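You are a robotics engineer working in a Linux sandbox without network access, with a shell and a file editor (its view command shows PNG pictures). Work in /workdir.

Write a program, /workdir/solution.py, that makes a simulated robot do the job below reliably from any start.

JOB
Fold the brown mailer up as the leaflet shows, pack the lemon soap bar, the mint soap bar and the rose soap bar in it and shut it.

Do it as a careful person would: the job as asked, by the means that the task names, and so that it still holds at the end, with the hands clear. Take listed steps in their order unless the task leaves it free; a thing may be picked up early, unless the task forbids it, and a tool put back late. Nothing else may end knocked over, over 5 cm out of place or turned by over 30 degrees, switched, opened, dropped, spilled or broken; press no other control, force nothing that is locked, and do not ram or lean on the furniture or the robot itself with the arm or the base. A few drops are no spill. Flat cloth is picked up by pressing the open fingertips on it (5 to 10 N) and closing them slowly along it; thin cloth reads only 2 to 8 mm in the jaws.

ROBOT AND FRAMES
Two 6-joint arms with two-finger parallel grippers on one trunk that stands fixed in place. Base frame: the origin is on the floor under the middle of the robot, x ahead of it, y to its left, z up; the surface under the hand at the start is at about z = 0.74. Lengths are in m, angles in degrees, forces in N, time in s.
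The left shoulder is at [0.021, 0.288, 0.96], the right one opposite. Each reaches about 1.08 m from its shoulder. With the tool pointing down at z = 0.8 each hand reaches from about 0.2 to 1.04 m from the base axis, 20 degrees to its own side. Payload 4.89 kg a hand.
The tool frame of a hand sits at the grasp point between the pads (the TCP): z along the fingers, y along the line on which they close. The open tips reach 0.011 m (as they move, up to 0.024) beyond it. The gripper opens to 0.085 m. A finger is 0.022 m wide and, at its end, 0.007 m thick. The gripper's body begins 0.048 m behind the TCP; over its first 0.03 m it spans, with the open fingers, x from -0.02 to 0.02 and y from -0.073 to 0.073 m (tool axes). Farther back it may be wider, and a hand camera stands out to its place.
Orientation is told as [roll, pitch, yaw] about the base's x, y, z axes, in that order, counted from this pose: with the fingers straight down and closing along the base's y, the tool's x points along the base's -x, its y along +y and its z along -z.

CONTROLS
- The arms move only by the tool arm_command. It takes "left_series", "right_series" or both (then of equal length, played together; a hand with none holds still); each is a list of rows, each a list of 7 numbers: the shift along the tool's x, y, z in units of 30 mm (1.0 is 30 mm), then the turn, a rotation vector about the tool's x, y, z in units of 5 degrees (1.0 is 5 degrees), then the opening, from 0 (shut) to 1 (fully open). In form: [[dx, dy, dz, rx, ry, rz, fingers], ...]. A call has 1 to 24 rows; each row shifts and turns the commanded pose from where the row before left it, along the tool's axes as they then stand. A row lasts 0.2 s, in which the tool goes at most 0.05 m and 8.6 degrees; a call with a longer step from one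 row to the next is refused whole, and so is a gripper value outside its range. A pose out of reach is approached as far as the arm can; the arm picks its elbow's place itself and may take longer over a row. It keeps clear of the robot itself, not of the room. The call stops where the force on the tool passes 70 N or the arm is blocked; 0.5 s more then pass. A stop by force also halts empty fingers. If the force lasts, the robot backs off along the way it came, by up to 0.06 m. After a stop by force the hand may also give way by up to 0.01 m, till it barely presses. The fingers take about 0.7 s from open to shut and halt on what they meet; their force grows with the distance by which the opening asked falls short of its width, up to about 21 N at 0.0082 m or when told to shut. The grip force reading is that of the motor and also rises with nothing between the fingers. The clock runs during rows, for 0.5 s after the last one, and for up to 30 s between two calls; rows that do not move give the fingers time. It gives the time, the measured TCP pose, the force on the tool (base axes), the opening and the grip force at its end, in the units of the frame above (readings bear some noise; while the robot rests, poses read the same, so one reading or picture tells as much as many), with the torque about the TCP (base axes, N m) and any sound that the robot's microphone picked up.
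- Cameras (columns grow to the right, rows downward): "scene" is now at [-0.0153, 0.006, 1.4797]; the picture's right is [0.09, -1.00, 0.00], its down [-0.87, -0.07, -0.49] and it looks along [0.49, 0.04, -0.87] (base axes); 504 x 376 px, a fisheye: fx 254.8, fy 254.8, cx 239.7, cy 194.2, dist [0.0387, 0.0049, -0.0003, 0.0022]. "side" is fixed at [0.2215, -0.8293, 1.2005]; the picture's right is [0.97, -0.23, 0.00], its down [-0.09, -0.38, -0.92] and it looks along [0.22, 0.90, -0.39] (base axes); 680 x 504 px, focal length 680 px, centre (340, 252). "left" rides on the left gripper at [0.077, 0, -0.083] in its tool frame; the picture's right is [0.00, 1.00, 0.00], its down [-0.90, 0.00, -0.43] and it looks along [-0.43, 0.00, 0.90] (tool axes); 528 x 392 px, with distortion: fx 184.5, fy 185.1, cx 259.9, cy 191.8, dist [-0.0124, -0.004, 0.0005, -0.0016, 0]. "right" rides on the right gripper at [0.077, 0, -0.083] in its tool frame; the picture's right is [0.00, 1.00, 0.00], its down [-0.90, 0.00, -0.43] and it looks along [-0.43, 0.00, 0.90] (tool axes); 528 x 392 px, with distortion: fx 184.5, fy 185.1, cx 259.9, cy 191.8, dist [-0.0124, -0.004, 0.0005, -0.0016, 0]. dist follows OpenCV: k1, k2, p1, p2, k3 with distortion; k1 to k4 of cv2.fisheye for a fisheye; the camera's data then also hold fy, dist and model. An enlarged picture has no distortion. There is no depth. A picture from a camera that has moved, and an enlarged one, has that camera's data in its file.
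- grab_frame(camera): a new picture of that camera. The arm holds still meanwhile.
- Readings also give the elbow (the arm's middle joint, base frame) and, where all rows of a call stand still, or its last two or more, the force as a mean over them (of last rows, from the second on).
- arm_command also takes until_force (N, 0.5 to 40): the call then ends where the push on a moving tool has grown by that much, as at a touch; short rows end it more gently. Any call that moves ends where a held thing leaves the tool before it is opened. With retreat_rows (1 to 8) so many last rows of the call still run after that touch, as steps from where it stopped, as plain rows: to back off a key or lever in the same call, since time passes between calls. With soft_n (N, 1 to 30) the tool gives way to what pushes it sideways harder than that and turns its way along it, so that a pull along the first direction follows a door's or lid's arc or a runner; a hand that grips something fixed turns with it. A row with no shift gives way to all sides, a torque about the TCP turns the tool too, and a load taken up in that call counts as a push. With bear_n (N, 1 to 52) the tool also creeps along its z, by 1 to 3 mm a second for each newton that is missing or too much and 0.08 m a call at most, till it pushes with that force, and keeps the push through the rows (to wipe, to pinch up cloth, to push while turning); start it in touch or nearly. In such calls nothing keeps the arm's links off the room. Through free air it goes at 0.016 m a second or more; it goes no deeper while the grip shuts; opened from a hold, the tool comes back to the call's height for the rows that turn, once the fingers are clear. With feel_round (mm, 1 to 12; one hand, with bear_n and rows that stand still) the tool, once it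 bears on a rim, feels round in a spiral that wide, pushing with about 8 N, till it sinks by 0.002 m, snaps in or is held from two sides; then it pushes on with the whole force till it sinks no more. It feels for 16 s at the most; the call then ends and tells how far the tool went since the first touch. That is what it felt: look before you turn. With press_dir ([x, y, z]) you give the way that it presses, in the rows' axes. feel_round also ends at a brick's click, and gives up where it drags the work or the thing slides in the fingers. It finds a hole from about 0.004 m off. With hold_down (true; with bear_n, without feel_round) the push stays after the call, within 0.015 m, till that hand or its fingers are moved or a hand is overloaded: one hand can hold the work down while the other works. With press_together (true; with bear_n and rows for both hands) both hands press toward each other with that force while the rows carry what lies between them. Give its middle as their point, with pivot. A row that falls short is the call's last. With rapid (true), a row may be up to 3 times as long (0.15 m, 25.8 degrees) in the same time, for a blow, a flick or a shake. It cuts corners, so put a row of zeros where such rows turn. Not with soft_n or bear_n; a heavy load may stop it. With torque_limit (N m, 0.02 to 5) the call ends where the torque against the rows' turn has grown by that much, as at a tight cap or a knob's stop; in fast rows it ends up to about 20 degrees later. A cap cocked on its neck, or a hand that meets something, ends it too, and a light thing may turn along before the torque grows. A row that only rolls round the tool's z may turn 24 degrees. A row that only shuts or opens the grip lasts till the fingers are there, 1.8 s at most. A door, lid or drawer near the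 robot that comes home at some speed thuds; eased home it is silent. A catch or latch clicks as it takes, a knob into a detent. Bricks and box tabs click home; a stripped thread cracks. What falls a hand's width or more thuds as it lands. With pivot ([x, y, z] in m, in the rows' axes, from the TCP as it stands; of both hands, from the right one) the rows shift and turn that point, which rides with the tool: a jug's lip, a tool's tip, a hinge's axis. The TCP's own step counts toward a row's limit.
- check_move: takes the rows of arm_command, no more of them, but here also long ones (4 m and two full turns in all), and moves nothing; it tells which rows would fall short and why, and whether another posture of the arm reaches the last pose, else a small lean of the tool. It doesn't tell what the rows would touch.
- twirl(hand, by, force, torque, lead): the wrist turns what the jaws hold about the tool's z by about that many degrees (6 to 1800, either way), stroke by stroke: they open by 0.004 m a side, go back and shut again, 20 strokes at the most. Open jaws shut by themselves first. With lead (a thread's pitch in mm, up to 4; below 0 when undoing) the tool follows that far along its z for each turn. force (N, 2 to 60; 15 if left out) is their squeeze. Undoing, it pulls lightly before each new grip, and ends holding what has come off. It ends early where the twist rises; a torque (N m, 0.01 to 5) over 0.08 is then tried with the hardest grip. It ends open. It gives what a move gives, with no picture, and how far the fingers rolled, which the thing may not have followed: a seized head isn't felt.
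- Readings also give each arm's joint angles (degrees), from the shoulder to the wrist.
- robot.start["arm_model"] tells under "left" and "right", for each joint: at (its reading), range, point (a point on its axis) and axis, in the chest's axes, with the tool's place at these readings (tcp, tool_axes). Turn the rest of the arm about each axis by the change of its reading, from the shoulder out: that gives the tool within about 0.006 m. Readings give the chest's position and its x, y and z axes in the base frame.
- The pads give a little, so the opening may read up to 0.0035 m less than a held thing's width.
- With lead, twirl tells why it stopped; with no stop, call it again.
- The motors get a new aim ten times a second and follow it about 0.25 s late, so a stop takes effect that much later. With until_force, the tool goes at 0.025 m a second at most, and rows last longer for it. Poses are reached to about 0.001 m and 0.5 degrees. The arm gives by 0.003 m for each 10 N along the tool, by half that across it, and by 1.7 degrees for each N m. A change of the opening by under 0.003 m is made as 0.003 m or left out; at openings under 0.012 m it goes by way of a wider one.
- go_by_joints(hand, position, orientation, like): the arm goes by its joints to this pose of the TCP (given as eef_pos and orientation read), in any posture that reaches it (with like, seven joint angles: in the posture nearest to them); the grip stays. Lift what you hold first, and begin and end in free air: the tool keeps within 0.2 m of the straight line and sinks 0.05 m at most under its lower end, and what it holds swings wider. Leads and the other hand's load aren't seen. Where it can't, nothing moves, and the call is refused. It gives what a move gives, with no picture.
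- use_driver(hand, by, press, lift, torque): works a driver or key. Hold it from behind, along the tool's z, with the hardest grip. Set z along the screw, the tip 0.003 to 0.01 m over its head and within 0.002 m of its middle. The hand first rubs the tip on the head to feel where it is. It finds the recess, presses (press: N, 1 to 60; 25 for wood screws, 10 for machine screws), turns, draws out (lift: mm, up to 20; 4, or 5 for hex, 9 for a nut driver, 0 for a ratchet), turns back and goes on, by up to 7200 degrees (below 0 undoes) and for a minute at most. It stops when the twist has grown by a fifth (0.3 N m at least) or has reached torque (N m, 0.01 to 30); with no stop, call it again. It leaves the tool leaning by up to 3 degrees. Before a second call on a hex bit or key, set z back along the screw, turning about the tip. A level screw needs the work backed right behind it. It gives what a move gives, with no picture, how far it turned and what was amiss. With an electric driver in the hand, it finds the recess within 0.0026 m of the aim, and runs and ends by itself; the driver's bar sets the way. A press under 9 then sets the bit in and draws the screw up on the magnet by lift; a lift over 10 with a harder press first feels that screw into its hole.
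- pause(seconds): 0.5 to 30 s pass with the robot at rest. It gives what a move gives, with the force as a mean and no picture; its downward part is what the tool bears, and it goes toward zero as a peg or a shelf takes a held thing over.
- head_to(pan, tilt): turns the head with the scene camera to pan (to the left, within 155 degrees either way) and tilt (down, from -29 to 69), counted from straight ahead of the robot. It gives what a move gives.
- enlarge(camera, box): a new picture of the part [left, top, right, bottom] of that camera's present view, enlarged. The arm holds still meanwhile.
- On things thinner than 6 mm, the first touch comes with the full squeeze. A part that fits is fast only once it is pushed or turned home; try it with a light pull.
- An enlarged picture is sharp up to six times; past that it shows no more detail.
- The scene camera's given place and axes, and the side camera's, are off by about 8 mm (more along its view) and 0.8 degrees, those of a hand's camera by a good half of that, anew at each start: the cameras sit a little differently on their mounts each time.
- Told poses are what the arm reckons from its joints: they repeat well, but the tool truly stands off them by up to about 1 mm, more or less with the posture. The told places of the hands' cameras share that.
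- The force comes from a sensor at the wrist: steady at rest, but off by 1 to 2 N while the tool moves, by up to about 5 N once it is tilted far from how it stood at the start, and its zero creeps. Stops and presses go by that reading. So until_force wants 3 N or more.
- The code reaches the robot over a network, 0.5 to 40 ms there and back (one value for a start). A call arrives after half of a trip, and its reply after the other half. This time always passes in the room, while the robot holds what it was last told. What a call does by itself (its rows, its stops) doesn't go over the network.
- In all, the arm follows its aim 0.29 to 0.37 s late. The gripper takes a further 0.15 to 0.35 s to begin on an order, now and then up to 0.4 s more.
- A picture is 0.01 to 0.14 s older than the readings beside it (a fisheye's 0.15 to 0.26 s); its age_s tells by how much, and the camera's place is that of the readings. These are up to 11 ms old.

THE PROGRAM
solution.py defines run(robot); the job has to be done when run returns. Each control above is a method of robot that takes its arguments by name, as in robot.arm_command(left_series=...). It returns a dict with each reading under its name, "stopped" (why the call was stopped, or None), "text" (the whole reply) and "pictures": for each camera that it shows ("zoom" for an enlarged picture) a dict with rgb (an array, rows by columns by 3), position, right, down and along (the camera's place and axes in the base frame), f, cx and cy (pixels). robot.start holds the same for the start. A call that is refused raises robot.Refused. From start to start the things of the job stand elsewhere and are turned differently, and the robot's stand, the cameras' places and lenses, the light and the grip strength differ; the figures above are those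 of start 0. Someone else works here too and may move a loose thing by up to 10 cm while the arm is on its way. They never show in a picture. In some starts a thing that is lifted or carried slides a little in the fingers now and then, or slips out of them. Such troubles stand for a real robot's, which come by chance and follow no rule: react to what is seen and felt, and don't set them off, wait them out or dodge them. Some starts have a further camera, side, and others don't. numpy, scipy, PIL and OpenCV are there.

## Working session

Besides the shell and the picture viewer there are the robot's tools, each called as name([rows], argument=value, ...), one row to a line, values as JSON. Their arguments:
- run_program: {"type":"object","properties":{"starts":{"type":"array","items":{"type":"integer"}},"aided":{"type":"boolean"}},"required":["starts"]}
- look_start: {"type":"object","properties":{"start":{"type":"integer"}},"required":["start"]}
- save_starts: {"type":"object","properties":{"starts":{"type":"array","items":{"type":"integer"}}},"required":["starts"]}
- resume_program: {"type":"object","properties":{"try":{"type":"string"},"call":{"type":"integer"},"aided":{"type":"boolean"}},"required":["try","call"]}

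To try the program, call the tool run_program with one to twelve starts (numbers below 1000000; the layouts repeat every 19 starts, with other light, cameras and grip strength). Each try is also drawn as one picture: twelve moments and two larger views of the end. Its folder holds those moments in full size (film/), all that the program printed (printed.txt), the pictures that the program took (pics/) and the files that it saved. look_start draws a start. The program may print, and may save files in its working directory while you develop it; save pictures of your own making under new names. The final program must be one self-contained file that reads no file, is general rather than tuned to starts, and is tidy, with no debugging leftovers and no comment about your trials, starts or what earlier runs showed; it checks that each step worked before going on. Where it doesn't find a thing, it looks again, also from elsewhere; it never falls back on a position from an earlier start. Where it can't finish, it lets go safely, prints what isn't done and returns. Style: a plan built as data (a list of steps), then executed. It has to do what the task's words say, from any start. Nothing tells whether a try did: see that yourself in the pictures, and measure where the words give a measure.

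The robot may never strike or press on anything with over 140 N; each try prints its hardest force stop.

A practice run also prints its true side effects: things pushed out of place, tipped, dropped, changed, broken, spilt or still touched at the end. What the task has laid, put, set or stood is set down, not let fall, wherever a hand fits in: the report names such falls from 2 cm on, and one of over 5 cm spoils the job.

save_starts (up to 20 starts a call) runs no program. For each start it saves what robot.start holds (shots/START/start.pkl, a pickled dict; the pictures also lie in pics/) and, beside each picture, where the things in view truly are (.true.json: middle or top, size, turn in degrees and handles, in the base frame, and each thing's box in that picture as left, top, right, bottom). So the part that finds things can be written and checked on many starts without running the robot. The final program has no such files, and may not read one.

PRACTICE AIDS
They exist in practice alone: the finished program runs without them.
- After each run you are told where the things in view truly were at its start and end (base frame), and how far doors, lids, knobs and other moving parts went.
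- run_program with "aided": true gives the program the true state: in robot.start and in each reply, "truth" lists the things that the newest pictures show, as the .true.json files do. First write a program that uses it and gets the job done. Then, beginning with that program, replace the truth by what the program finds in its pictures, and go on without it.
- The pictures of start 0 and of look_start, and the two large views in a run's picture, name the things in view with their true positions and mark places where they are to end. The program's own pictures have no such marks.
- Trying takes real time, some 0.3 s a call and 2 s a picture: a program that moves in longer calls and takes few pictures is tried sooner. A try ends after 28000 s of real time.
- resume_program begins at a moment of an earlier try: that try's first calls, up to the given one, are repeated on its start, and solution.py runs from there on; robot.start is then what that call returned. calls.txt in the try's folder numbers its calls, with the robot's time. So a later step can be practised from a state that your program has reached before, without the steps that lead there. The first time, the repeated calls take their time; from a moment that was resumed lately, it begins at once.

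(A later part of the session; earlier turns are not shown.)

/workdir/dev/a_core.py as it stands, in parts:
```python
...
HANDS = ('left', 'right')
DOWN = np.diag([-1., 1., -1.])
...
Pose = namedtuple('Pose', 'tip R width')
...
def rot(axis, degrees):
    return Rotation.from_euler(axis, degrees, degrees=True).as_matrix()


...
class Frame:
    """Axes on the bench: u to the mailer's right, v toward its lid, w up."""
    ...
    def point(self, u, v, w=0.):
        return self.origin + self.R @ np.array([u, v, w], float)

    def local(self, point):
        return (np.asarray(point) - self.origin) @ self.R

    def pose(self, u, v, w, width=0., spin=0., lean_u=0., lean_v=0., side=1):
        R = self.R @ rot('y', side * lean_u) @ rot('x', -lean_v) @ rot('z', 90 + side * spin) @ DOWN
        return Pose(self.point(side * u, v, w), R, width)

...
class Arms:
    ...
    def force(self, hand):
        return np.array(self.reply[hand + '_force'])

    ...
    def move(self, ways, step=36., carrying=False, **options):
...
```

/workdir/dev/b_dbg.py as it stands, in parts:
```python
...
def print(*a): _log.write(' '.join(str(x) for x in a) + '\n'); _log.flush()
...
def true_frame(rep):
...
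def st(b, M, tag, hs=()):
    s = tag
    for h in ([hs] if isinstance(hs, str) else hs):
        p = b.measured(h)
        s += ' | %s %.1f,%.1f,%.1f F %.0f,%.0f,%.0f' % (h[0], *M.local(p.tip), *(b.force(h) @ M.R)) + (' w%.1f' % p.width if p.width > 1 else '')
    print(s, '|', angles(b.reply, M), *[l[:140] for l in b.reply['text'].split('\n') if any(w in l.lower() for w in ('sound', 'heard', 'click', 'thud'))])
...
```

```bash
cd /workdir; cat dev/geo.py dev/ik.py dev/lay.py dev/cam.py dev/top.py dev/mont.py; ls shots/0 shots/0/pics runs/049_start0; du -sh runs; df -h . | tail -1
```

```text
"""offline clearance model, mailer frame in mm"""
import numpy as np, cv2
from scipy.spatial.transform import Rotation as Rot
from scipy.spatial import cKDTree
R0 = np.diag([-1., 1., -1.])
def Rax(ax, d): return Rot.from_rotvec(np.array(ax, float) * np.radians(d)).as_matrix()
Rx = lambda d: Rax([1,0,0], d); Ry = lambda d: Rax([0,1,0], d); Rz = lambda d: Rax([0,0,1], d)
def ori(spin=0, lu=0, lv=0): return Ry(lu) @ Rx(-lv) @ Rz(90 + spin) @ R0
def cs(a): return np.cos(np.radians(a)), np.sin(np.radians(a))
def tiplen(w): return 24 - 56.9 + np.sqrt(57.15 ** 2 - (w / 2 - 5.4) ** 2)
def fill(poly, d=2.):
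    poly = np.array(poly, np.float32); lo, hi = poly.min(0), poly.max(0)
    P = [(x, y) for x in np.arange(lo[0], hi[0], d) for y in np.arange(lo[1], hi[1], d) if cv2.pointPolygonTest(poly, (float(x), float(y)), False) > 0]
    return np.array(P + list(rim(poly, d)))
def rim(poly, d=2.):
    poly = np.array(poly, float); P = []
    for a, b in zip(poly, np.roll(poly, -1, 0)): P += list(np.linspace(a, b, int(np.linalg.norm(b - a) / d) + 2))
    return np.array(P)
def prism(poly, x0, x1, d=3.):
    f, r = fill(poly, d), rim(poly, d)
    return np.vstack([np.c_[np.full(len(f), x), f] for x in (x0, x1)] + [np.c_[np.full(len(r), x), r] for x in np.linspace(x0, x1, int((x1 - x0) / d) + 2)])
_c = {}
def gripper(w):
    """parts: points (x, y, h above the tips)"""
    w = round(w)
    if w in _c: return _c[w]
    a = w / 2; t = tiplen(w); k = w / 85; parts = {}
    for n, s in (('+', 1), ('-', -1)):
        S = lambda p: [(s * y, h) for y, h in p]
        parts['pad' + n] = prism(S([(a, 0), (a + 7, 0), (a + 7, 7), (a + 12.5, 8), (a + 13, 38), (a, 38)]), -11, 11, 2.)
        ky, kh = 62 + 8 * k, t + 68 + 14 * k
        parts['link' + n] = np.vstack([prism(S([(a + 2, 38), (a + 13, 38), (a + 27, 46), (ky, kh), (ky - 4, kh + 10), (30, t + 88), (30, t + 74), (ky - 14, kh), (a + 14, 55), (a + 2, 55)]), -13, 13),
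                                       prism(S([(a + 1, 42), (a + 12, 42), (19, t + 74), (7, t + 74)]), -20, 20)])
    parts['palm'] = prism([(-42, t + 66), (-20, t + 56), (20, t + 56), (42, t + 66), (42, t + 91), (-42, t + 91)], -20, 20, 4.)
    parts['body'] = np.array([(r * np.cos(q), r * np.sin(q), t + h) for h in range(88, 300, 5) for r in ([38] if h < 200 else [45]) for q in np.arange(0, 6.28, .12)])
    parts['block'] = prism([(-18, t + 76), (18, t + 76), (18, t + 123), (-18, t + 123)], -56, -36, 4.)
    parts['cam'] = prism([(-24, t + 78), (24, t + 78), (24, t + 115), (-24, t + 115)], 38, 102, 4.)
    _c[w] = parts; return parts
def place(tip, R, w): return {n: np.array(tip) + (P * [1, 1, -1]) @ R.T for n, P in gripper(w).items()}
WING = [(0, 1.6), (10.4, 4), (26.4, 12.8), (42.4, 27.6), (53.6, 43.6), (53.6, 72.8), (0, 93.6)]
def _def():
    D = {'base': (None, None, None, [(-93, -51.7), (93, -51.7), (93, 51.7), (-93, 51.7)])}
    D['FW'] = ('base', (0, -51.7), (0, -1), [(-91.5, -51.7), (91.5, -51.7), (91.5, -114.5), (-91.5, -114.5)])
    D['BW'] = ('base', (0, 51.7), (0, 1), [(-91.5, 51.7), (91.5, 51.7), (91.5, 114.5), (-91.5, 114.5)])
    D['L'] = ('BW', (0, 114.5), (0, 1), [(-83.5, 114.5), (83.5, 114.5), (83.5, 214.2), (-83.5, 214.2)])
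    D['TF'] = ('L', (0, 214.2), (0, 1), [(-78.5, 214.2), (78.5, 214.2), (78.5, 255), (72, 267), (60, 272.5), (-60, 272.5), (-72, 267), (-78.5, 255)])
    for n, s in (('R', 1), ('L', -1)):
        for m, t, par in (('B', 1, 'BW'), ('F', -1, 'FW')):
            D[n + m + 'E'] = (par, (s * 90, 0), (s, 0), [(s * u, t * v) for u, v in [(90, 55), (139, 55), (139, 98), (115, 112), (90, 112.5)]])
        D[n + 'LW'] = ('L', (s * 82.3, 0), (s, 0), [(s * (82.3 + a), 114.5 + r) for a, r in WING])
        D[n + 'OW'] = ('base', (s * 93, 0), (s, 0), [(s * 93, -53.5), (s * 156.3, -53.5), (s * 156.3, 53.5), (s * 93, 53.5)])
        D[n + 'WT'] = (n + 'OW', (s * 156.3, 0), (s, 0), [(s * 156.3, -50), (s * 163.1, -50), (s * 163.1, 50), (s * 156.3, 50)])
        D[n + 'IW'] = (n + 'WT', (s * 163.1, 0), (s, 0), [(s * u, v) for u, v in [(163.1, -49), (226, -46.5), (226, -9.5), (229.5, -9.5), (229.5, 9.5), (226, 9.5), (226, 46.5), (163.1, 49)]])
    return D
DEF = _def(); PTS = {n: np.c_[fill(d[3]), np.full(len(fill(d[3])), 1.35)] for n, d in DEF.items()}
def xf(n, A):
    par, h, d, _ = DEF[n]
    if par is None: return np.eye(3), np.zeros(3)
    Rp, tp = xf(par, A); h = np.array([*h, 1.35]); R = Rax(np.cross([*d, 0], [0, 0, 1]), A.get(n, 0))
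    return Rp @ R, Rp @ (h - R @ h) + tp
def card(A): return {n: PTS[n] @ xf(n, A)[0].T + xf(n, A)[1] for n in DEF}
def clear(tip, R, w, A, skip=(), extra=None, show=8):
    C = card(A); C.update(extra or {}); Gp = place(tip, R, w); out = []
    for n, P in C.items():
        T = cKDTree(P); best = min((T.query(Q, distance_upper_bound=40)[0].min() - 1.35, g) for g, Q in Gp.items() if n not in skip and (n, g[:3]) not in skip) if n not in skip else (99, '')
        if best[0] < show: out.append((best[0], n, best[1]))
    low = min((Q[:, 2].min(), g) for g, Q in Gp.items() if g[:3] != 'pad')
    wc = np.array(tip) - R[:, 2] * (242 + tiplen(w))
    return ' '.join('%s/%s:%.0f' % (n, g, d) for d, n, g in sorted(out)) + ' | low %.0f wc(%.0f,%.0f) k=%.0f' % (low[0], wc[0], wc[1], abs(wc[0]) - .87 * wc[1])
def two(a, b):
    A, B = place(*a), place(*b); T = {n: cKDTree(P) for n, P in B.items()}
    return min((round(T[m].query(P)[0].min()), n, m) for n, P in A.items() for m in B)
import pickle, numpy as np, sys
from scipy.spatial.transform import Rotation as Rot
exec(open('/workdir/dev/a_core.py').read())
AM = pickle.load(open('/workdir/shots/0/start.pkl', 'rb'))['arm_model']
IDX = [0, 1, 3, 4, 5, 6]
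def fk(hand, q):
    m = AM[hand]; R = np.eye(3); t = np.zeros(3); P, A = [], []
    for i, a in zip(IDX, q):
        p, ax = np.array(m['point'][i]) * 1000 + [0, 0, 960], np.array(m['axis'][i])
        P.append(R @ p + t); A.append(R @ ax)
        Ri = Rot.from_rotvec(ax * np.radians(a - m['at'][i])).as_matrix()
        t = R @ (p - Ri @ p) + t; R = R @ Ri
    return R @ (np.array(m['tcp']) * 1000 + [0, 0, 960]) + t, R @ np.array(m['tool_axes']).T, np.array(P), np.array(A)
def ik(hand, pose, q):
    q = np.array(q, float); goal = tcp_of(pose)
    for _ in range(60):
        p, R, P, A = fk(hand, q)
        e = np.r_[(goal - p) / 300, Rot.from_matrix(pose.R @ R.T).as_rotvec()]
        if np.abs(e).max() < 1e-4: break
        J = np.vstack([np.cross(A, p - P).T / 300, A.T])
        q += np.degrees(np.clip(J.T @ np.linalg.solve(J @ J.T + 1e-5 * np.eye(6), e), -.2, .2))
    return q, np.abs(e).max()
def home(hand): return [AM[hand]['at'][i] for i in IDX]
def trace(hand, poses, q=None, show=True):
    q = home(hand) if q is None else q; out = []
    p, R, _, _ = fk(hand, q); a = Pose(p + R[:, 2] * tip_length(poses[0].width), R, poses[0].width)
    for b in poses:
        for c in Arms.between(a, b, 5): q, err = ik(hand, c, q)
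        a = b; P = fk(hand, q)[2]; wc = tcp_of(b) - b.R[:, 2] * 242
        out.append((q.copy(), np.hypot(*(wc[:2] - P[0][:2]))))
        if show: print(np.round(q), 'd=%.0f' % out[-1][1], 'wc', np.round(wc), 'w1', np.round(P[3]), '' if err < 1e-3 else 'FAIL')
    return out
import json, glob, numpy as np
def things(k):
    T = {}
    for f in glob.glob('shots/%d/pics/*.true.json' % k):
        d = json.load(open(f))
        for t in (d if isinstance(d, list) else d.get('things', d.get('truth'))): T[(t['name'], tuple(np.round(t.get('centre', t.get('top', [0,0,0])), 2)))] = t
    return list(T.values())
if __name__ == '__main__':
  for k in range(19):
    T = things(k); m = [t for t in T if t['name'] == 'brown mailer'][0]; o = np.array(m['centre'][:2]); a = np.radians(m['yaw']); R = np.array([[np.cos(a), -np.sin(a)], [np.sin(a), np.cos(a)]])
    s = '%2d (%.2f,%.2f,%d)' % (k, *o, m['yaw'])
    for t in sorted(T, key=lambda t: t['name']):
        if 'soap bar' in t['name'] and 'goal' not in t['name']:
            p = R.T @ (np.array(t['centre'][:2]) - o) * 1000; s += ' %s(%d,%d)' % (t['name'][0], *p)
    ob = [(R.T @ (np.array(t['centre'][:2]) - o) * 1000, t['name']) for t in T if 'valve' in t['name'] or 'housing' in t['name']]
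    for w in ('valve', 'housing'):
        c = [p for p, n in ob if w in n]
        if c: p = min(c, key=lambda p: np.hypot(p[0], p[1])); s += ' %s(%d,%d)' % (w[0].upper(), *p)
    d = lambda u, v, sg: np.linalg.norm(o + R @ np.array([u, v]) / 1000 - [.06, -sg * .42])
    s += ' d(232,-30) L%.2f R%.2f' % (d(-232, -30, -1), d(232, -30, 1))
    print(s)
import numpy as np, cv2, json
def load(f):
    c=json.load(open(f.replace('.png','.json'))); c['rgb']=cv2.imread(f)[:,:,::-1].copy(); return c
def project(c,P):
    P=np.asarray(P,float)-np.array(c['position'])
    x,y,z=P@np.array(c['right']),P@np.array(c['down']),P@np.array(c['along'])
    x,y=x/z,y/z
    if c.get('model')=='fisheye':
        r=np.hypot(x,y)+1e-12; t=np.arctan(r); k=c['dist']; s=t*(1+k[0]*t**2+k[1]*t**4+k[2]*t**6+k[3]*t**8)/r; x,y=x*s,y*s
    elif 'dist' in c:
        k1,k2,p1,p2,k3=c['dist']; r2=x*x+y*y; s=1+k1*r2+k2*r2**2+k3*r2**3
        x,y=x*s+2*p1*x*y+p2*(r2+2*x*x), y*s+p1*(r2+2*y*y)+2*p2*x*y
    return np.stack([c['f']*x+c['cx'],c.get('fy',c['f'])*y+c['cy']],-1)
def rect(c,o,u,v,ur,vr,res):
    U,V=np.meshgrid(np.arange(ur[0],ur[1],res),np.arange(vr[1],vr[0],-res))
    P=np.array(o)+U[...,None]*np.array(u)+V[...,None]*np.array(v)
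    q=project(c,P).astype(np.float32)
    return cv2.remap(c['rgb'],q[...,0],q[...,1],cv2.INTER_CUBIC)
import sys; sys.path.insert(0,'dev')
from cam import *; from lay import *
from PIL import Image
ims=[]
for k in map(int, sys.argv[1:]):
    c=load('shots/%d/pics/000_scene.png'%k)
    im=rect(c,[0,0,.74],[0,-1,0],[1,0,0],(-.5,.5),(.12,.9),.0026).copy()
    cv2.putText(im,str(k),(3,15),0,.5,(255,255,0),1); ims.append(im)
while len(ims)%5: ims.append(ims[0]*0)
Image.fromarray(np.vstack([np.hstack(ims[i:i+5]) for i in range(0,len(ims),5)])).save('pics/r.png')
import sys,glob
from PIL import Image, ImageDraw
def mont(files,out,cols=3,size=None):
    ims=[Image.open(f).convert('RGB') for f in files]
    w=size or max(i.size[0] for i in ims)
    ims=[i.resize((w,int(i.size[1]*w/i.size[0])),Image.LANCZOS) for i in ims]
    h=max(i.size[1] for i in ims)
    M=Image.new('RGB',(cols*w,((len(ims)+cols-1)//cols)*h))
    for k,(i,f) in enumerate(zip(ims,files)):
        ImageDraw.Draw(i).text((3,3),f.split('/')[-1],fill=(255,255,0))
        M.paste(i,((k%cols)*w,(k//cols)*h))
    M.save(out)
if __name__=='__main__':
    mont(sys.argv[4:],sys.argv[1],int(sys.argv[2]),int(sys.argv[3]) or None)
runs/049_start0:
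calls.txt
film
film.png
log.txt
pics
printed.txt
solution.py

shots/0:
pics
start.pkl

shots/0/pics:
000_left.json
000_left.png
000_left.true.json
000_right.json
000_right.png
000_right.true.json
000_scene.json
000_scene.png
000_scene.true.json
000_side.json
000_side.png
000_side.true.json
256M	runs
/dev/vda        252G  1.7G   80G   3% /
```

```bash
cd /workdir; python3 dev/top.py; ls -la pics | head -30
```

```text
total 10984
drwxr-xr-x 2 agent agent    4096 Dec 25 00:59 .
drwxr-xr-x 7 agent agent    4096 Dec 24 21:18 ..
-rw-r--r-- 1 agent agent 3283098 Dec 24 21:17 all0.png
-rw-r--r-- 1 agent agent 1854595 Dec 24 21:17 all1.png
-rw-r--r-- 1 agent agent 2773850 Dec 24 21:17 leaflet.png
-rw-r--r-- 1 agent agent  812548 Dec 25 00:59 m.png
-rw-r--r-- 1 agent agent 2505172 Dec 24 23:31 r.pngTraceback (most recent call last):
  File "/workdir/dev/top.py", line 10, in <module>
    Image.fromarray(np.vstack([np.hstack(ims[i:i+5]) for i in range(0,len(ims),5)])).save('pics/r.png')
                    ~~~~~~~~~^^^^^^^^^^^^^^^^^^^^^^^^^^^^^^^^^^^^^^^^^^^^^^^^^^^^^^
    return _nx.concatenate(arrs, 0, dtype=dtype, casting=casting)
           ~~~~~~~~~~~~~~~^^^^^^^^^^^^^^^^^^^^^^^^^^^^^^^^^^^^^^^
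ValueError: need at least one array to concatenate
```

```bash
cd /workdir; python3 dev/top.py $(seq 0 18); python3 dev/lay.py; cat shots/0/pics/000_left.json; echo; cat shots/0/pics/000_scene.json
```

```text
 0 (0.35,-0.04,-96) l(-191,208) m(195,146) r(230,262) V(-282,67) H(443,169) d(232,-30) L0.37 R0.28
 1 (0.31,-0.01,-103) l(-320,213) m(201,96) r(181,428) V(-316,69) H(391,258) d(232,-30) L0.34 R0.25
 2 (0.35,-0.00,-71) l(-154,243) m(335,234) r(250,118) V(-236,182) H(464,-32) d(232,-30) L0.29 R0.39
 3 (0.45,-0.13,-90) l(-221,219) m(230,115) r(141,284) H(323,33) d(232,-30) L0.48 R0.37
 4 (0.36,0.05,-74) l(-91,314) m(203,99) r(148,246) V(-279,222) H(407,-41) d(232,-30) L0.26 R0.41
 5 (0.36,0.02,-64) l(-138,276) m(319,-60) r(293,184) V(-240,214) H(429,-83) d(232,-30) L0.27 R0.44
 6 (0.31,-0.05,-78) l(-191,245) m(341,188) r(185,169) V(-295,206) H(408,-9) d(232,-30) L0.30 R0.30
 7 (0.37,-0.06,-85) l(-262,308) m(214,221) r(120,282) H(351,37) d(232,-30) L0.36 R0.32
 8 (0.48,0.05,-100) l(-198,113) m(186,173) r(139,264) V(-399,52) H(318,204) d(232,-30) L0.45 R0.43
 9 (0.49,0.01,-114) l(-288,119) m(169,125) r(127,277) H(330,145) d(232,-30) L0.53 R0.38
10 (0.42,0.16,-79) l(-151,278) m(354,150) r(171,212) V(-240,176) d(232,-30) L0.29 R0.51
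11 (0.44,-0.03,-116) l(-289,68) m(215,150) r(134,272) V(-299,-80) H(347,263) d(232,-30) L0.51 R0.32
12 (0.38,-0.04,-76) l(-288,85) m(221,108) r(212,219) V(-334,204) H(360,-36) d(232,-30) L0.34 R0.38
13 (0.41,0.02,26) l(249,176) m(68,-237) r(-134,-201) V(195,309) H(-184,-320) d(232,-30) L0.55 R0.77
14 (0.38,0.02,-67) l(-187,323) m(196,163) r(320,192) V(-284,252) H(365,-94) d(232,-30) L0.28 R0.44
15 (0.30,0.05,-85) l(-211,231) m(224,157) r(157,259) V(-311,175) H(420,136) d(232,-30) L0.24 R0.33
16 (0.38,0.05,-71) l(-196,195) m(372,150) r(266,191) V(-270,218) H(430,3) d(232,-30) L0.27 R0.44
17 (0.54,0.04,-97) l(-214,171) m(214,153) r(142,244) V(-293,27) H(441,52) d(232,-30) L0.50 R0.48
18 (0.34,0.14,-112) l(-237,140) m(140,259) r(254,104) V(-261,16) d(232,-30) L0.34 R0.40
{"position": [0.4664, 0.1365, 1.0902], "right": [-0.0018, 1.0, -0.0012], "down": [0.903, 0.0021, 0.4297], "along": [0.4297, -0.0002, -0.903], "f": 184.5, "cx": 259.9, "cy": 191.8, "fy": 185.1, "dist": [-0.0124, -0.004, 0.0005, -0.0016, 0], "model": "radial", "age_s": 0.033}
{"position": [-0.0153, 0.006, 1.4797], "right": [0.0852, -0.9964, 0.0], "down": [-0.8688, -0.0743, -0.4896], "along": [0.4878, 0.0417, -0.8719], "f": 254.8, "cx": 239.7, "cy": 194.2, "fy": 254.8, "dist": [0.0387, 0.0049, -0.0003, 0.0022], "model": "fisheye", "age_s": 0.219}
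```

View /workdir/pics/r.png

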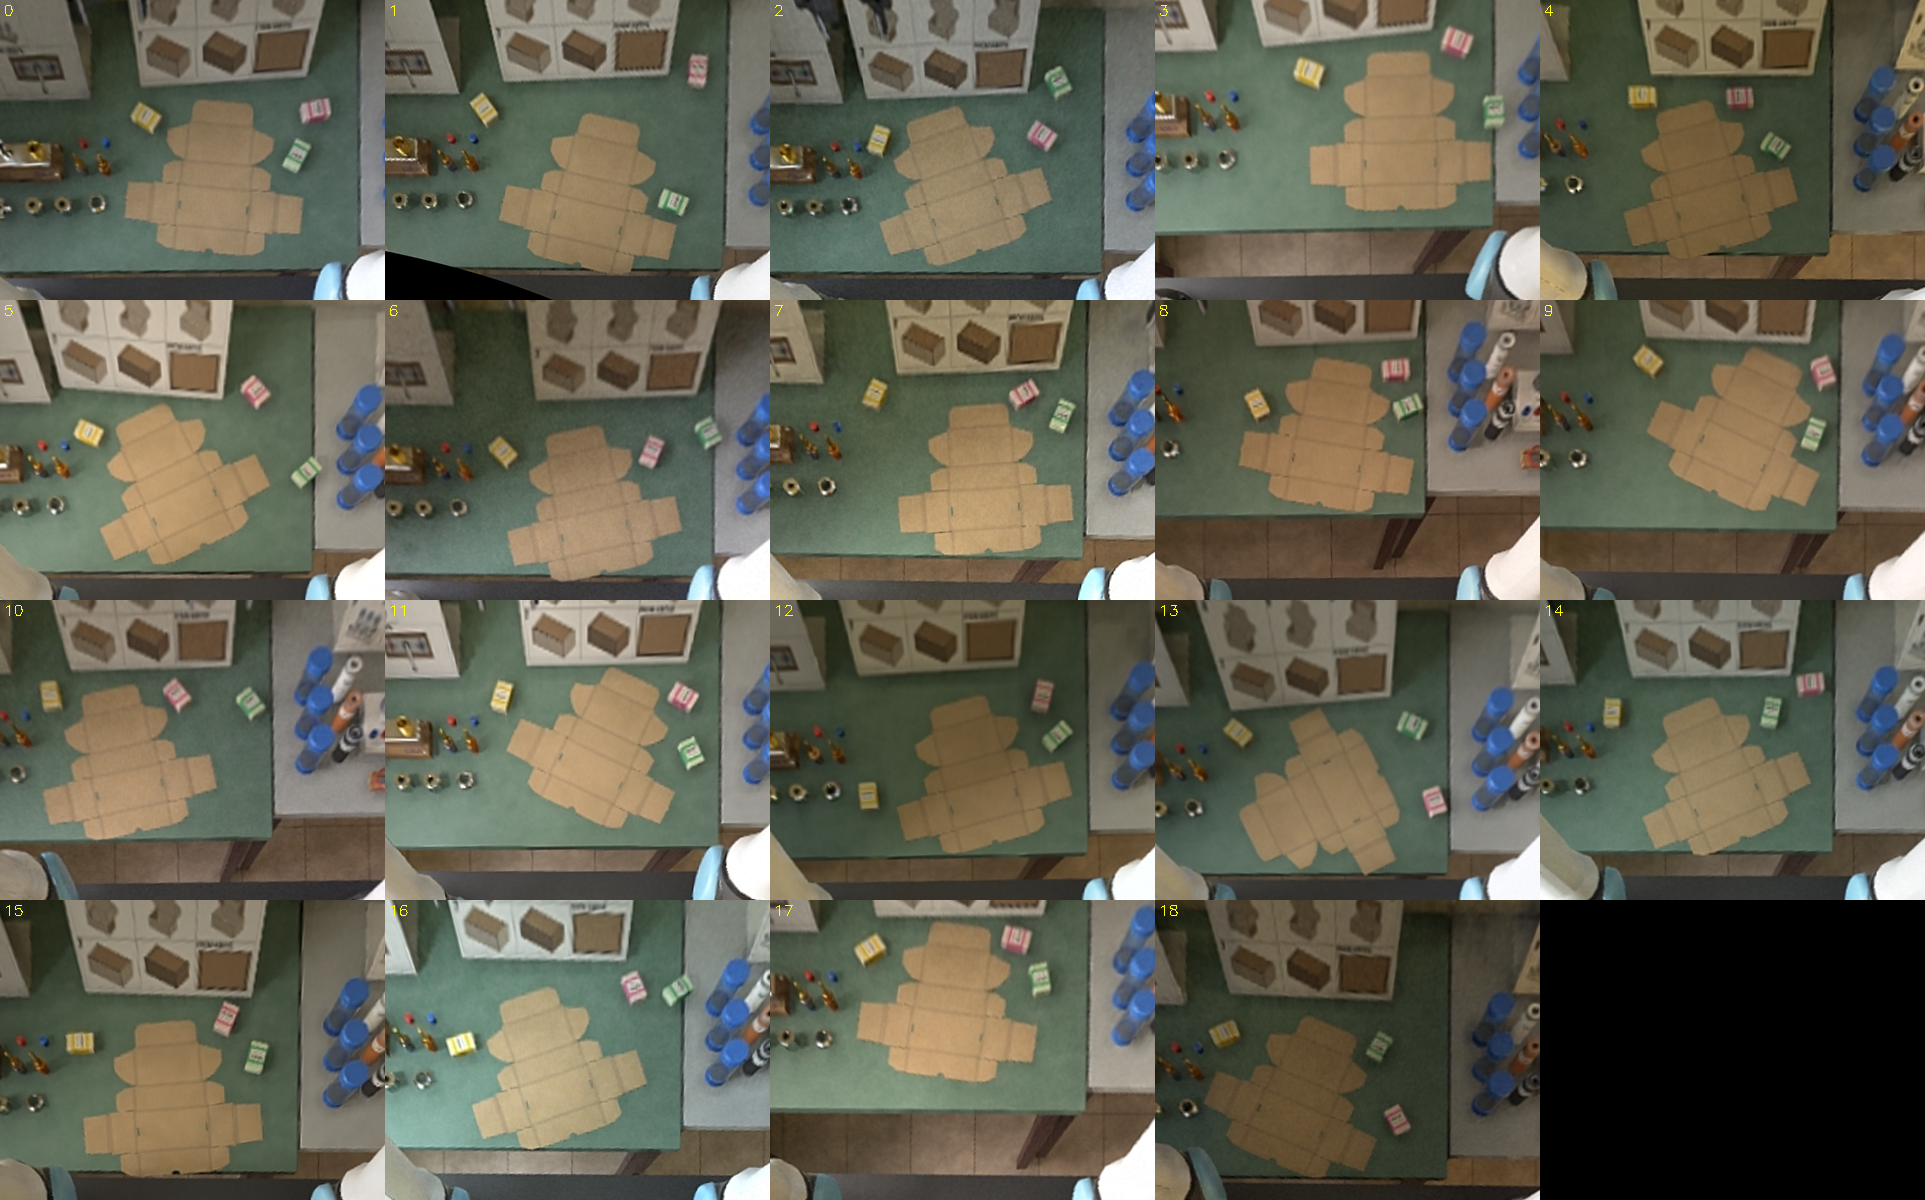

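```bash
cd /workdir; cat > dev/x.py <<'EOF'
import pickle
def main(b):
    M = true_frame(b.reply); st(b, M, 'start')
    h = 'right'
    b.move({'left': [Pose(np.array([400., 330, 1000]), DOWN, 85)]})
    key = lambda F, w: F.pose(0, 30, w, 85, -20)
    b.move({h: [key(M, 200), key(M, 30), key(M, 10), key(M, 5), key(M, 2)]}); st(b, M, 'touch', h)
    b.move({h: [key(M, -2.5)] * 2}); st(b, M, 'press', h)
    c = M.point(0, 55)
    def turned(a, dx=0):
        o = c + [dx, 0, 0] - rot('z', M.yaw + a) @ np.array([0, 55, 0]); return Frame(*o, M.yaw + a)
    for part in ([(0, -10)], [(-5, -10), (-10, -10)], [(-20, -10), (-30, -10)], [(-45, -10), (-60, -10)], [(-75, -5), (-90, 0), (-105, 10), (-116, 20)]):
        b.move({h: [key(turned(*p), -2.5) for p in part]}, step=8); st(b, turned(*part[-1]), str(part[-1]), h)
    F = turned(-116, 20)
    b.move({h: [key(F, 5), key(F, 60), key(F, 200)]}); st(b, F, 'up', h)
    r = b.robot.grab_frame(camera='right'); print({k: v for k, v in r['pictures']['right'].items() if k != 'rgb'}, list(r.keys()))
    b.move({h: [F.pose(220, -30, 200, 0)]})
    r = b.robot.enlarge(camera='scene', box=[130, 100, 350, 270]); print({k: v for k, v in r['pictures']['zoom'].items() if k != 'rgb'}, r['pictures']['zoom']['rgb'].shape, list(r.keys()))
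    r = b.robot.enlarge(camera='right', box=[60, 60, 460, 340]); print({k: v for k, v in r['pictures']['zoom'].items() if k != 'rgb'}, r['pictures']['zoom']['rgb'].shape)
EOF
dev/mk
```

```text
(no output)
```

run_program(starts=[13], aided=true)

```text
start 13: the program ran to its end; ended at 21 s after 14 calls; force stops 0; side effects: none; picture: runs/050_start13/film.png
truly, at the start (base frame, m): brown mailer middle [0.41, 0.016, 0.741], turned 26.0 degrees; lemon soap bar middle [0.557, 0.284, 0.748], turned 141.0 degrees; brown mailer inside top [0.408, 0.019, 0.743], turned 26.0 degrees; mint soap bar middle [0.576, -0.167, 0.748], turned 154.0 degrees; rose soap bar middle [0.377, -0.224, 0.748], turned -70.0 degrees; filter housing middle [0.565, -0.353, 0.789], turned -90.0 degrees; silt cartridge middle [0.56, -0.435, 0.783], turned -90.0 degrees; filter housing middle [0.475, -0.353, 0.789], turned -90.0 degrees; soap parcel leaflet middle [0.738, 0.106, 0.873], turned -85.0 degrees; mineral cartridge middle [0.48, -0.435, 0.783], turned -90.0 degrees; blue button middle [0.52, 0.38, 0.747], turned -90.0 degrees; filter housing middle [0.385, -0.353, 0.789], turned -90.0 degrees; brown mailer right inner wall middle [0.583, 0.102, 0.741], turned to -0.0 degrees (shut 90.0, open 0.0); brown mailer right wall top middle [0.553, 0.087, 0.741], turned to -0.0 degrees (shut 90.0, open 0.0); red ringed valve middle [0.45, 0.38, 0.774], turned -90.0 degrees; carbon cartridge middle [0.4, -0.435, 0.783], turned -90.0 degrees
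truly, at the end (base frame, m): brown mailer middle [0.386, 0.01, 0.741], turned 20.0 degrees; lemon soap bar middle [0.557, 0.284, 0.748], turned 141.0 degrees; brown mailer inside top [0.385, 0.014, 0.743], turned 20.0 degrees; mint soap bar middle [0.576, -0.167, 0.748], turned 154.0 degrees; rose soap bar middle [0.377, -0.224, 0.748], turned -70.0 degrees; brown mailer left front ear middle [0.309, -0.106, 0.742], turned to 0.3 degrees (shut 90.0, open 0.0); brown mailer front wall middle [0.415, -0.068, 0.742], turned to 0.2 degrees (shut 90.0, open 0.0); red ringed valve middle [0.45, 0.38, 0.774], turned -90.0 degrees; brown mailer left outer wall middle [0.269, -0.033, 0.742], turned to 0.0 degrees (shut 90.0, open 0.0); brown mailer left wall top middle [0.236, -0.045, 0.742], turned to -0.0 degrees (shut 90.0, open 0.0); filter housing middle [0.385, -0.353, 0.789], turned -90.0 degrees; brown mailer left inner wall middle [0.204, -0.057, 0.742], turned to 0.0 degrees (shut 90.0, open 0.0); blue ringed valve middle [0.45, 0.438, 0.774], turned -90.0 degrees; spout ring middle [0.367, 0.405, 0.746], turned -90.0 degrees; blue button middle [0.52, 0.38, 0.747], turned -90.0 degrees; brown mailer right lid wing middle [0.428, 0.2, 0.742], turned to 0.0 degrees (shut 90.0, open 0.0)
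truly, parts that move: brown mailer right inner wall turns from 90 (shut) to 0 (open) degrees: -0 at the start, -0 to -0 on the way, -0 at the end; brown mailer right wall top turns from 90 (shut) to 0 (open) degrees: -0 at the start, -0 to -0 on the way, -0 at the end; brown mailer right lid wing turns from 90 (shut) to 0 (open) degrees: 0 at the start, 0 to 0 on the way, 0 at the end; brown mailer tuck flap turns from 90 (shut) to 0 (open) degrees: -0 at the start, -0 to -0 on the way, -0 at the end; brown mailer back wall turns from 90 (shut) to 0 (open) degrees: 0 at the start, 0 to 0 on the way, -0 at the end; brown mailer front wall turns from 90 (shut) to 0 (open) degrees: -0 at the start, -0 to 0.2 on the way, 0.2 at the end; brown mailer right back ear turns from 90 (shut) to 0 (open) degrees: 0 at the start, 0 to 0.1 on the way, 0.1 at the end; brown mailer left back ear turns from 90 (shut) to 0 (open) degrees: 0 at the start, 0 to 0.4 on the way, 0.4 at the end
```

```bash
cd /workdir; dev/l 1 700; ls runs/050*/pics
```

```text
runs/050_start13
start | M0.0,0.0/0.0
touch | r 0.6,29.9,3.3 F -0,0,5 w85.0 | 
press | r 0.8,29.9,3.1 F -4,-2,15 w85.0 | 
(0, -10) | r 2.8,29.2,2.5 F 4,-3,12 w85.0 | M5.6,-2.7/-0.1
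(-10, -10) | r 2.9,31.4,2.2 F 4,3,13 w85.0 | M12.3,-2.3/8.9
(-30, -10) | r 2.6,31.9,2.0 F 4,4,13 w85.0 | M22.8,-2.2/26.3
(-60, -10) | r 2.1,32.3,1.9 F 4,4,11 w85.0 | M42.1,10.5/53.7
(-116, 20) | r 1.0,30.4,2.4 F 5,-1,16 w85.0 | M55.7,35.1/109.8
   ( stopped in row 3 (right hand): the held thing left the tool; )
up | r 0.4,29.8,199.8 F -1,-0,-1 w85.0 | 
{'position': array([0.3, 0.1, 1. ]), 'right': array([0.3, 0.9, 0. ]), 'down': array([ 0.9, -0.3,  0.4]), 'along': array([ 0.4, -0.1, -0.9]), 'f': 184.5, 'cx': 259.9, 'cy': 191.8, 'fy': 185.1, 'dist': array([-0., -0.,  0., -0.,  0.]), 'model': 'radial', 'age_s': 0.023} ['stopped', 'text', 'taken', 'truth', 'pictures']
{'position': array([-0. , -0. ,  1.5]), 'right': array([-0., -1.,  0.]), 'down': array([-0.9,  0. , -0.5]), 'along': array([ 0.5, -0. , -0.9]), 'f': 527.6, 'cx': 251.0, 'cy': 274.2, 'age_s': 0.2} (504, 504, 3) ['stopped', 'text', '2.07 times; it has an f, cx and cy of its own', 'truth', 'pictures']
{'position': array([ 0.2, -0.2,  1. ]), 'right': array([-0.,  1.,  0.]), 'down': array([0.9, 0. , 0.4]), 'along': array([ 0.4,  0. , -0.9]), 'f': 234.1, 'cx': 261.8, 'cy': 185.4, 'age_s': 0.045} (393, 528, 3)
ALL 
END 21.1
14 21.2 s enlarge
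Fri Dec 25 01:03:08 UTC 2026
000_left.json
000_left.png
000_right.json
000_right.png
000_scene.json
000_scene.png
000_side.json
000_side.png
014_right.json
014_right.png
016_zoom.json
016_zoom.png
017_zoom.json
017_zoom.png
```

```bash
cd /workdir; cat > dev/x.py <<'EOF'
def main(b):
    M = true_frame(b.reply); st(b, M, 'start')
    def keys(c, a, w, r=75):
        F = Frame(c[0], c[1], 740, -90 + a)
        return {'right': F.pose(r, 0, w, 0, 0, 10, 0, 1), 'left': F.pose(r, 0, w, 0, 0, 10, 0, -1)}
    def go(list_, **k): b.move({h: [p[h] for p in list_] for h in HANDS}, **k)
    for depth, a0, a1, shift in ((1, 0, 0, (-20, 0)), (4, 0, 0, (0, -20)), (4, 15, -15, (0, 0)), (1, 15, -15, (0, 0)), (8, 15, -15, (0, 0))):
        M = true_frame(b.reply); c = M.point(0, 55)[:2]
        go([keys(c, a0, 100), keys(c, a0, 15), keys(c, a0, 7), keys(c, a0, 3), keys(c, a0, -depth)]); st(b, M, 'press %s' % depth, HANDS)
        for t in (.5, 1):
            go([keys(c + np.array(shift) * t, a0 + (a1 - a0) * t, -depth)], step=5)
            T = true_frame(b.reply); print('   moved', T.point(0, 55)[:2] - c, T.yaw - M.yaw, [b.force(h) for h in HANDS])
        c = c + shift
        go([keys(c, a1, 5), keys(c, a1, 40)])
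        T = true_frame(b.reply); print('   up', T.point(0, 55)[:2] - c, T.yaw - M.yaw)
EOF
dev/mk
```

```text
(no output)
```

run_program(starts=[13], aided=true)

```text
start 13: the program ran to its end; ended at 33 s after 20 calls; force stops 0; side effects: none; picture: runs/051_start13/film.png
truly, at the start (base frame, m): brown mailer middle [0.41, 0.016, 0.741], turned 26.0 degrees; lemon soap bar middle [0.557, 0.284, 0.748], turned 141.0 degrees; brown mailer inside top [0.408, 0.019, 0.743], turned 26.0 degrees; mint soap bar middle [0.576, -0.167, 0.748], turned 154.0 degrees; rose soap bar middle [0.377, -0.224, 0.748], turned -70.0 degrees; filter housing middle [0.565, -0.353, 0.789], turned -90.0 degrees; silt cartridge middle [0.56, -0.435, 0.783], turned -90.0 degrees; filter housing middle [0.475, -0.353, 0.789], turned -90.0 degrees; soap parcel leaflet middle [0.738, 0.106, 0.873], turned -85.0 degrees; mineral cartridge middle [0.48, -0.435, 0.783], turned -90.0 degrees; blue button middle [0.52, 0.38, 0.747], turned -90.0 degrees; filter housing middle [0.385, -0.353, 0.789], turned -90.0 degrees; brown mailer right inner wall middle [0.583, 0.102, 0.741], turned to -0.0 degrees (shut 90.0, open 0.0); brown mailer right wall top middle [0.553, 0.087, 0.741], turned to -0.0 degrees (shut 90.0, open 0.0); red ringed valve middle [0.45, 0.38, 0.774], turned -90.0 degrees; carbon cartridge middle [0.4, -0.435, 0.783], turned -90.0 degrees
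truly, at the end (base frame, m): brown mailer middle [0.389, -0.005, 0.742], turned 13.0 degrees; lemon soap bar middle [0.557, 0.284, 0.748], turned 141.0 degrees; brown mailer inside top [0.388, -0.001, 0.743], turned 13.0 degrees; mint soap bar middle [0.576, -0.167, 0.748], turned 154.0 degrees; rose soap bar middle [0.377, -0.224, 0.748], turned -70.0 degrees; brown mailer lid middle [0.351, 0.155, 0.741], turned to 0.0 degrees (shut 90.0, open 0.0); brown mailer back wall middle [0.37, 0.076, 0.742], turned to -0.0 degrees (shut 90.0, open 0.0); brown mailer front wall middle [0.408, -0.085, 0.742], turned to 0.2 degrees (shut 90.0, open 0.0); brown mailer right lid wing middle [0.454, 0.179, 0.742], turned to 0.4 degrees (shut 90.0, open 0.0); brown mailer right back ear middle [0.48, 0.1, 0.742], turned to 0.9 degrees (shut 90.0, open 0.0); brown mailer left outer wall middle [0.267, -0.034, 0.742], turned to 0.1 degrees (shut 90.0, open 0.0); brown mailer left front ear middle [0.298, -0.11, 0.742], turned to 0.0 degrees (shut 90.0, open 0.0); brown mailer left back ear middle [0.261, 0.049, 0.742], turned to 0.5 degrees (shut 90.0, open 0.0); brown mailer left wall top middle [0.234, -0.042, 0.742], turned to -0.0 degrees (shut 90.0, open 0.0); brown mailer tuck flap middle [0.333, 0.231, 0.742], turned to 0.2 degrees (shut 90.0, open 0.0); brown mailer left lid wing middle [0.249, 0.131, 0.742], turned to 0.5 degrees (shut 90.0, open 0.0)
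truly, parts that move: brown mailer right inner wall turns from 90 (shut) to 0 (open) degrees: -0 at the start, -0 to -0 on the way, -0 at the end; brown mailer right wall top turns from 90 (shut) to 0 (open) degrees: -0 at the start, -0 to -0 on the way, -0 at the end; brown mailer lid turns from 90 (shut) to 0 (open) degrees: 0 at the start, 0 to 0.1 on the way, 0 at the end; brown mailer back wall turns from 90 (shut) to 0 (open) degrees: -0 at the start, -0.1 to -0 on the way, -0 at the end; brown mailer front wall turns from 90 (shut) to 0 (open) degrees: 0 at the start, 0 to 0.2 on the way, 0.2 at the end; brown mailer right lid wing turns from 90 (shut) to 0 (open) degrees: 0.1 at the start, 0.1 to 0.4 on the way, 0.4 at the end; brown mailer right back ear turns from 90 (shut) to 0 (open) degrees: 0.1 at the start, 0.1 to 0.9 on the way, 0.9 at the end; brown mailer left outer wall turns from 90 (shut) to 0 (open) degrees: 0 at the start, 0 to 0.2 on the way, 0.1 at the end
```

```bash
cd /workdir; dev/l 1 300
```

```text
runs/051_start13
start | M0.0,0.0/0.0
press 1 | l 33.8,121.9,2.8 F 0,0,10 | r -32.6,-12.0,2.9 F -3,-1,12 | 
   moved [-6.7 -0.7] -0.11531613224841308 [array([ 5.7,  1. , 10.8]), array([ 4.6, -1.7,  9.5])]
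   moved [-15.1  -0. ] 0.07174172653993338 [array([ 4.9,  0.5, 10. ]), array([ 5.1, -1.5, 11.1])]
   up [ 3.5 -0.3] 0.06351592305717801
press 4 | l 33.8,121.6,2.7 F -2,2,20 | r -32.8,-12.3,2.9 F -3,-0,19 | 
   moved [ 0.7 -5.8] 0.01323876789098577 [array([-0.5,  9.5, 21.4]), array([-1.2,  5.7, 17.4])]
   moved [  1.1 -13.9] 0.1388166149856218 [array([ 0.9,  8.8, 20.9]), array([-0.5,  6.2, 16.5])]
   up [0.5 4.2] 0.06600544110943574
press 4 | l 15.0,127.5,2.8 F -1,2,21 | r -14.6,-18.6,3.0 F -4,-0,18 | 
   moved [ 0.7 -0. ] -0.8547354208549862 [array([-10. ,  -2.8,  21.1]), array([ 8.4,  0.2, 14.9])]
   moved [ 2.9 -0.5] -5.490870279212466 [array([-9.7,  1.5, 21.6]), array([ 8. , -2. , 15.5])]
   up [ 2.8 -0.4] -5.585134769498769
press 1 | l 8.1,128.8,2.8 F -0,0,11 | r -7.5,-19.5,3.2 F -3,0,11 | 
   moved [1.7 0.4] -2.988542879255565 [array([-6.5, -1.6, 13. ]), array([4.9, 0.9, 7.6])]
   moved [ 4.  -0.1] -7.665543728183129 [array([-6.9,  0.1, 11.7]), array([ 5.3, -0.6,  9.1])]
   up [ 4.  -0.1] -7.665543728183129
press 8 | l -1.2,129.2,2.6 F -0,2,28 | r 2.0,-19.8,2.8 F -6,-2,29 | 
   moved [0. 0.] 0.006109832462183107 [array([-16.1,  -1.2,  30.4]), array([13.1,  0.9, 23.7])]
   moved [0.  0.1] -0.021119446835360378 [array([-16. ,   1.1,  30.6]), array([11.2, -0.8, 23.8])]
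   up [0.1 0. ] -0.03526121354281564
ALL 
END 32.9
20 32.9 s arm_command
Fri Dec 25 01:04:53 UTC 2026
```

```bash
cd /workdir; cat > dev/x.py <<'EOF'
PAIRS = [((195, 0), (-195, 0)), ((112, -83), (-105, 170)), ((105, 170), (-112, -83))]
def drag(b, M, G, depth):
    best = None
    for pair in PAIRS:
        for r, l in (pair, pair[::-1]):
            off = [np.degrees(np.arctan2(*(F.point(*l) - F.point(*r))[[0, 1]])) for F in (M, G)]
            c = max(map(abs, off))
            if best is None or c < best[0]: best = (c, r, l)
    _, r, l = best; print('  pair', best)
    turn = G.yaw - M.yaw
    def keys(t, w):
        c = (np.array(r) + l) / 2
        mid = M.point(*c) * (1 - t) + G.point(*c) * t
        F = Frame(*(mid - rot('z', M.yaw + turn * t) @ np.r_[c, 0]), M.yaw + turn * t)
        return {h: Frame(*F.point(*p), -90 + turn * (t - .5)).pose(0, 0, w, 0, 0, 4, 0, s) for h, p, s in (('right', r, 1), ('left', l, -1))}
    def go(list_, **k): b.move({h: [p[h] for p in list_] for h in HANDS}, **k)
    go([keys(0, 150)]); go([keys(0, w) for w in (15, 7, 3, -depth)]); print('  press', [b.force(h) for h in HANDS])
    go([keys(t, -depth) for t in np.linspace(0, 1, 8)], step=10); print('  drag', [b.force(h) for h in HANDS])
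    go([keys(1, w) for w in (5, 150)])
    T = true_frame(b.reply); print('  turn %.1f of %.1f' % (T.yaw - M.yaw, turn), G.local(T.point(0, 55)) - [0, 55, 0])
def main(b):
    for depth in (-1, 1, 4):
        M = true_frame(b.reply); c = M.point(0, 55)
        G = Frame(*(c - rot('z', M.yaw - 38) @ np.array([0, 55, 0])), M.yaw - 38)
        drag(b, M, G, depth)
EOF
dev/mk
```

```text
(no output)
```

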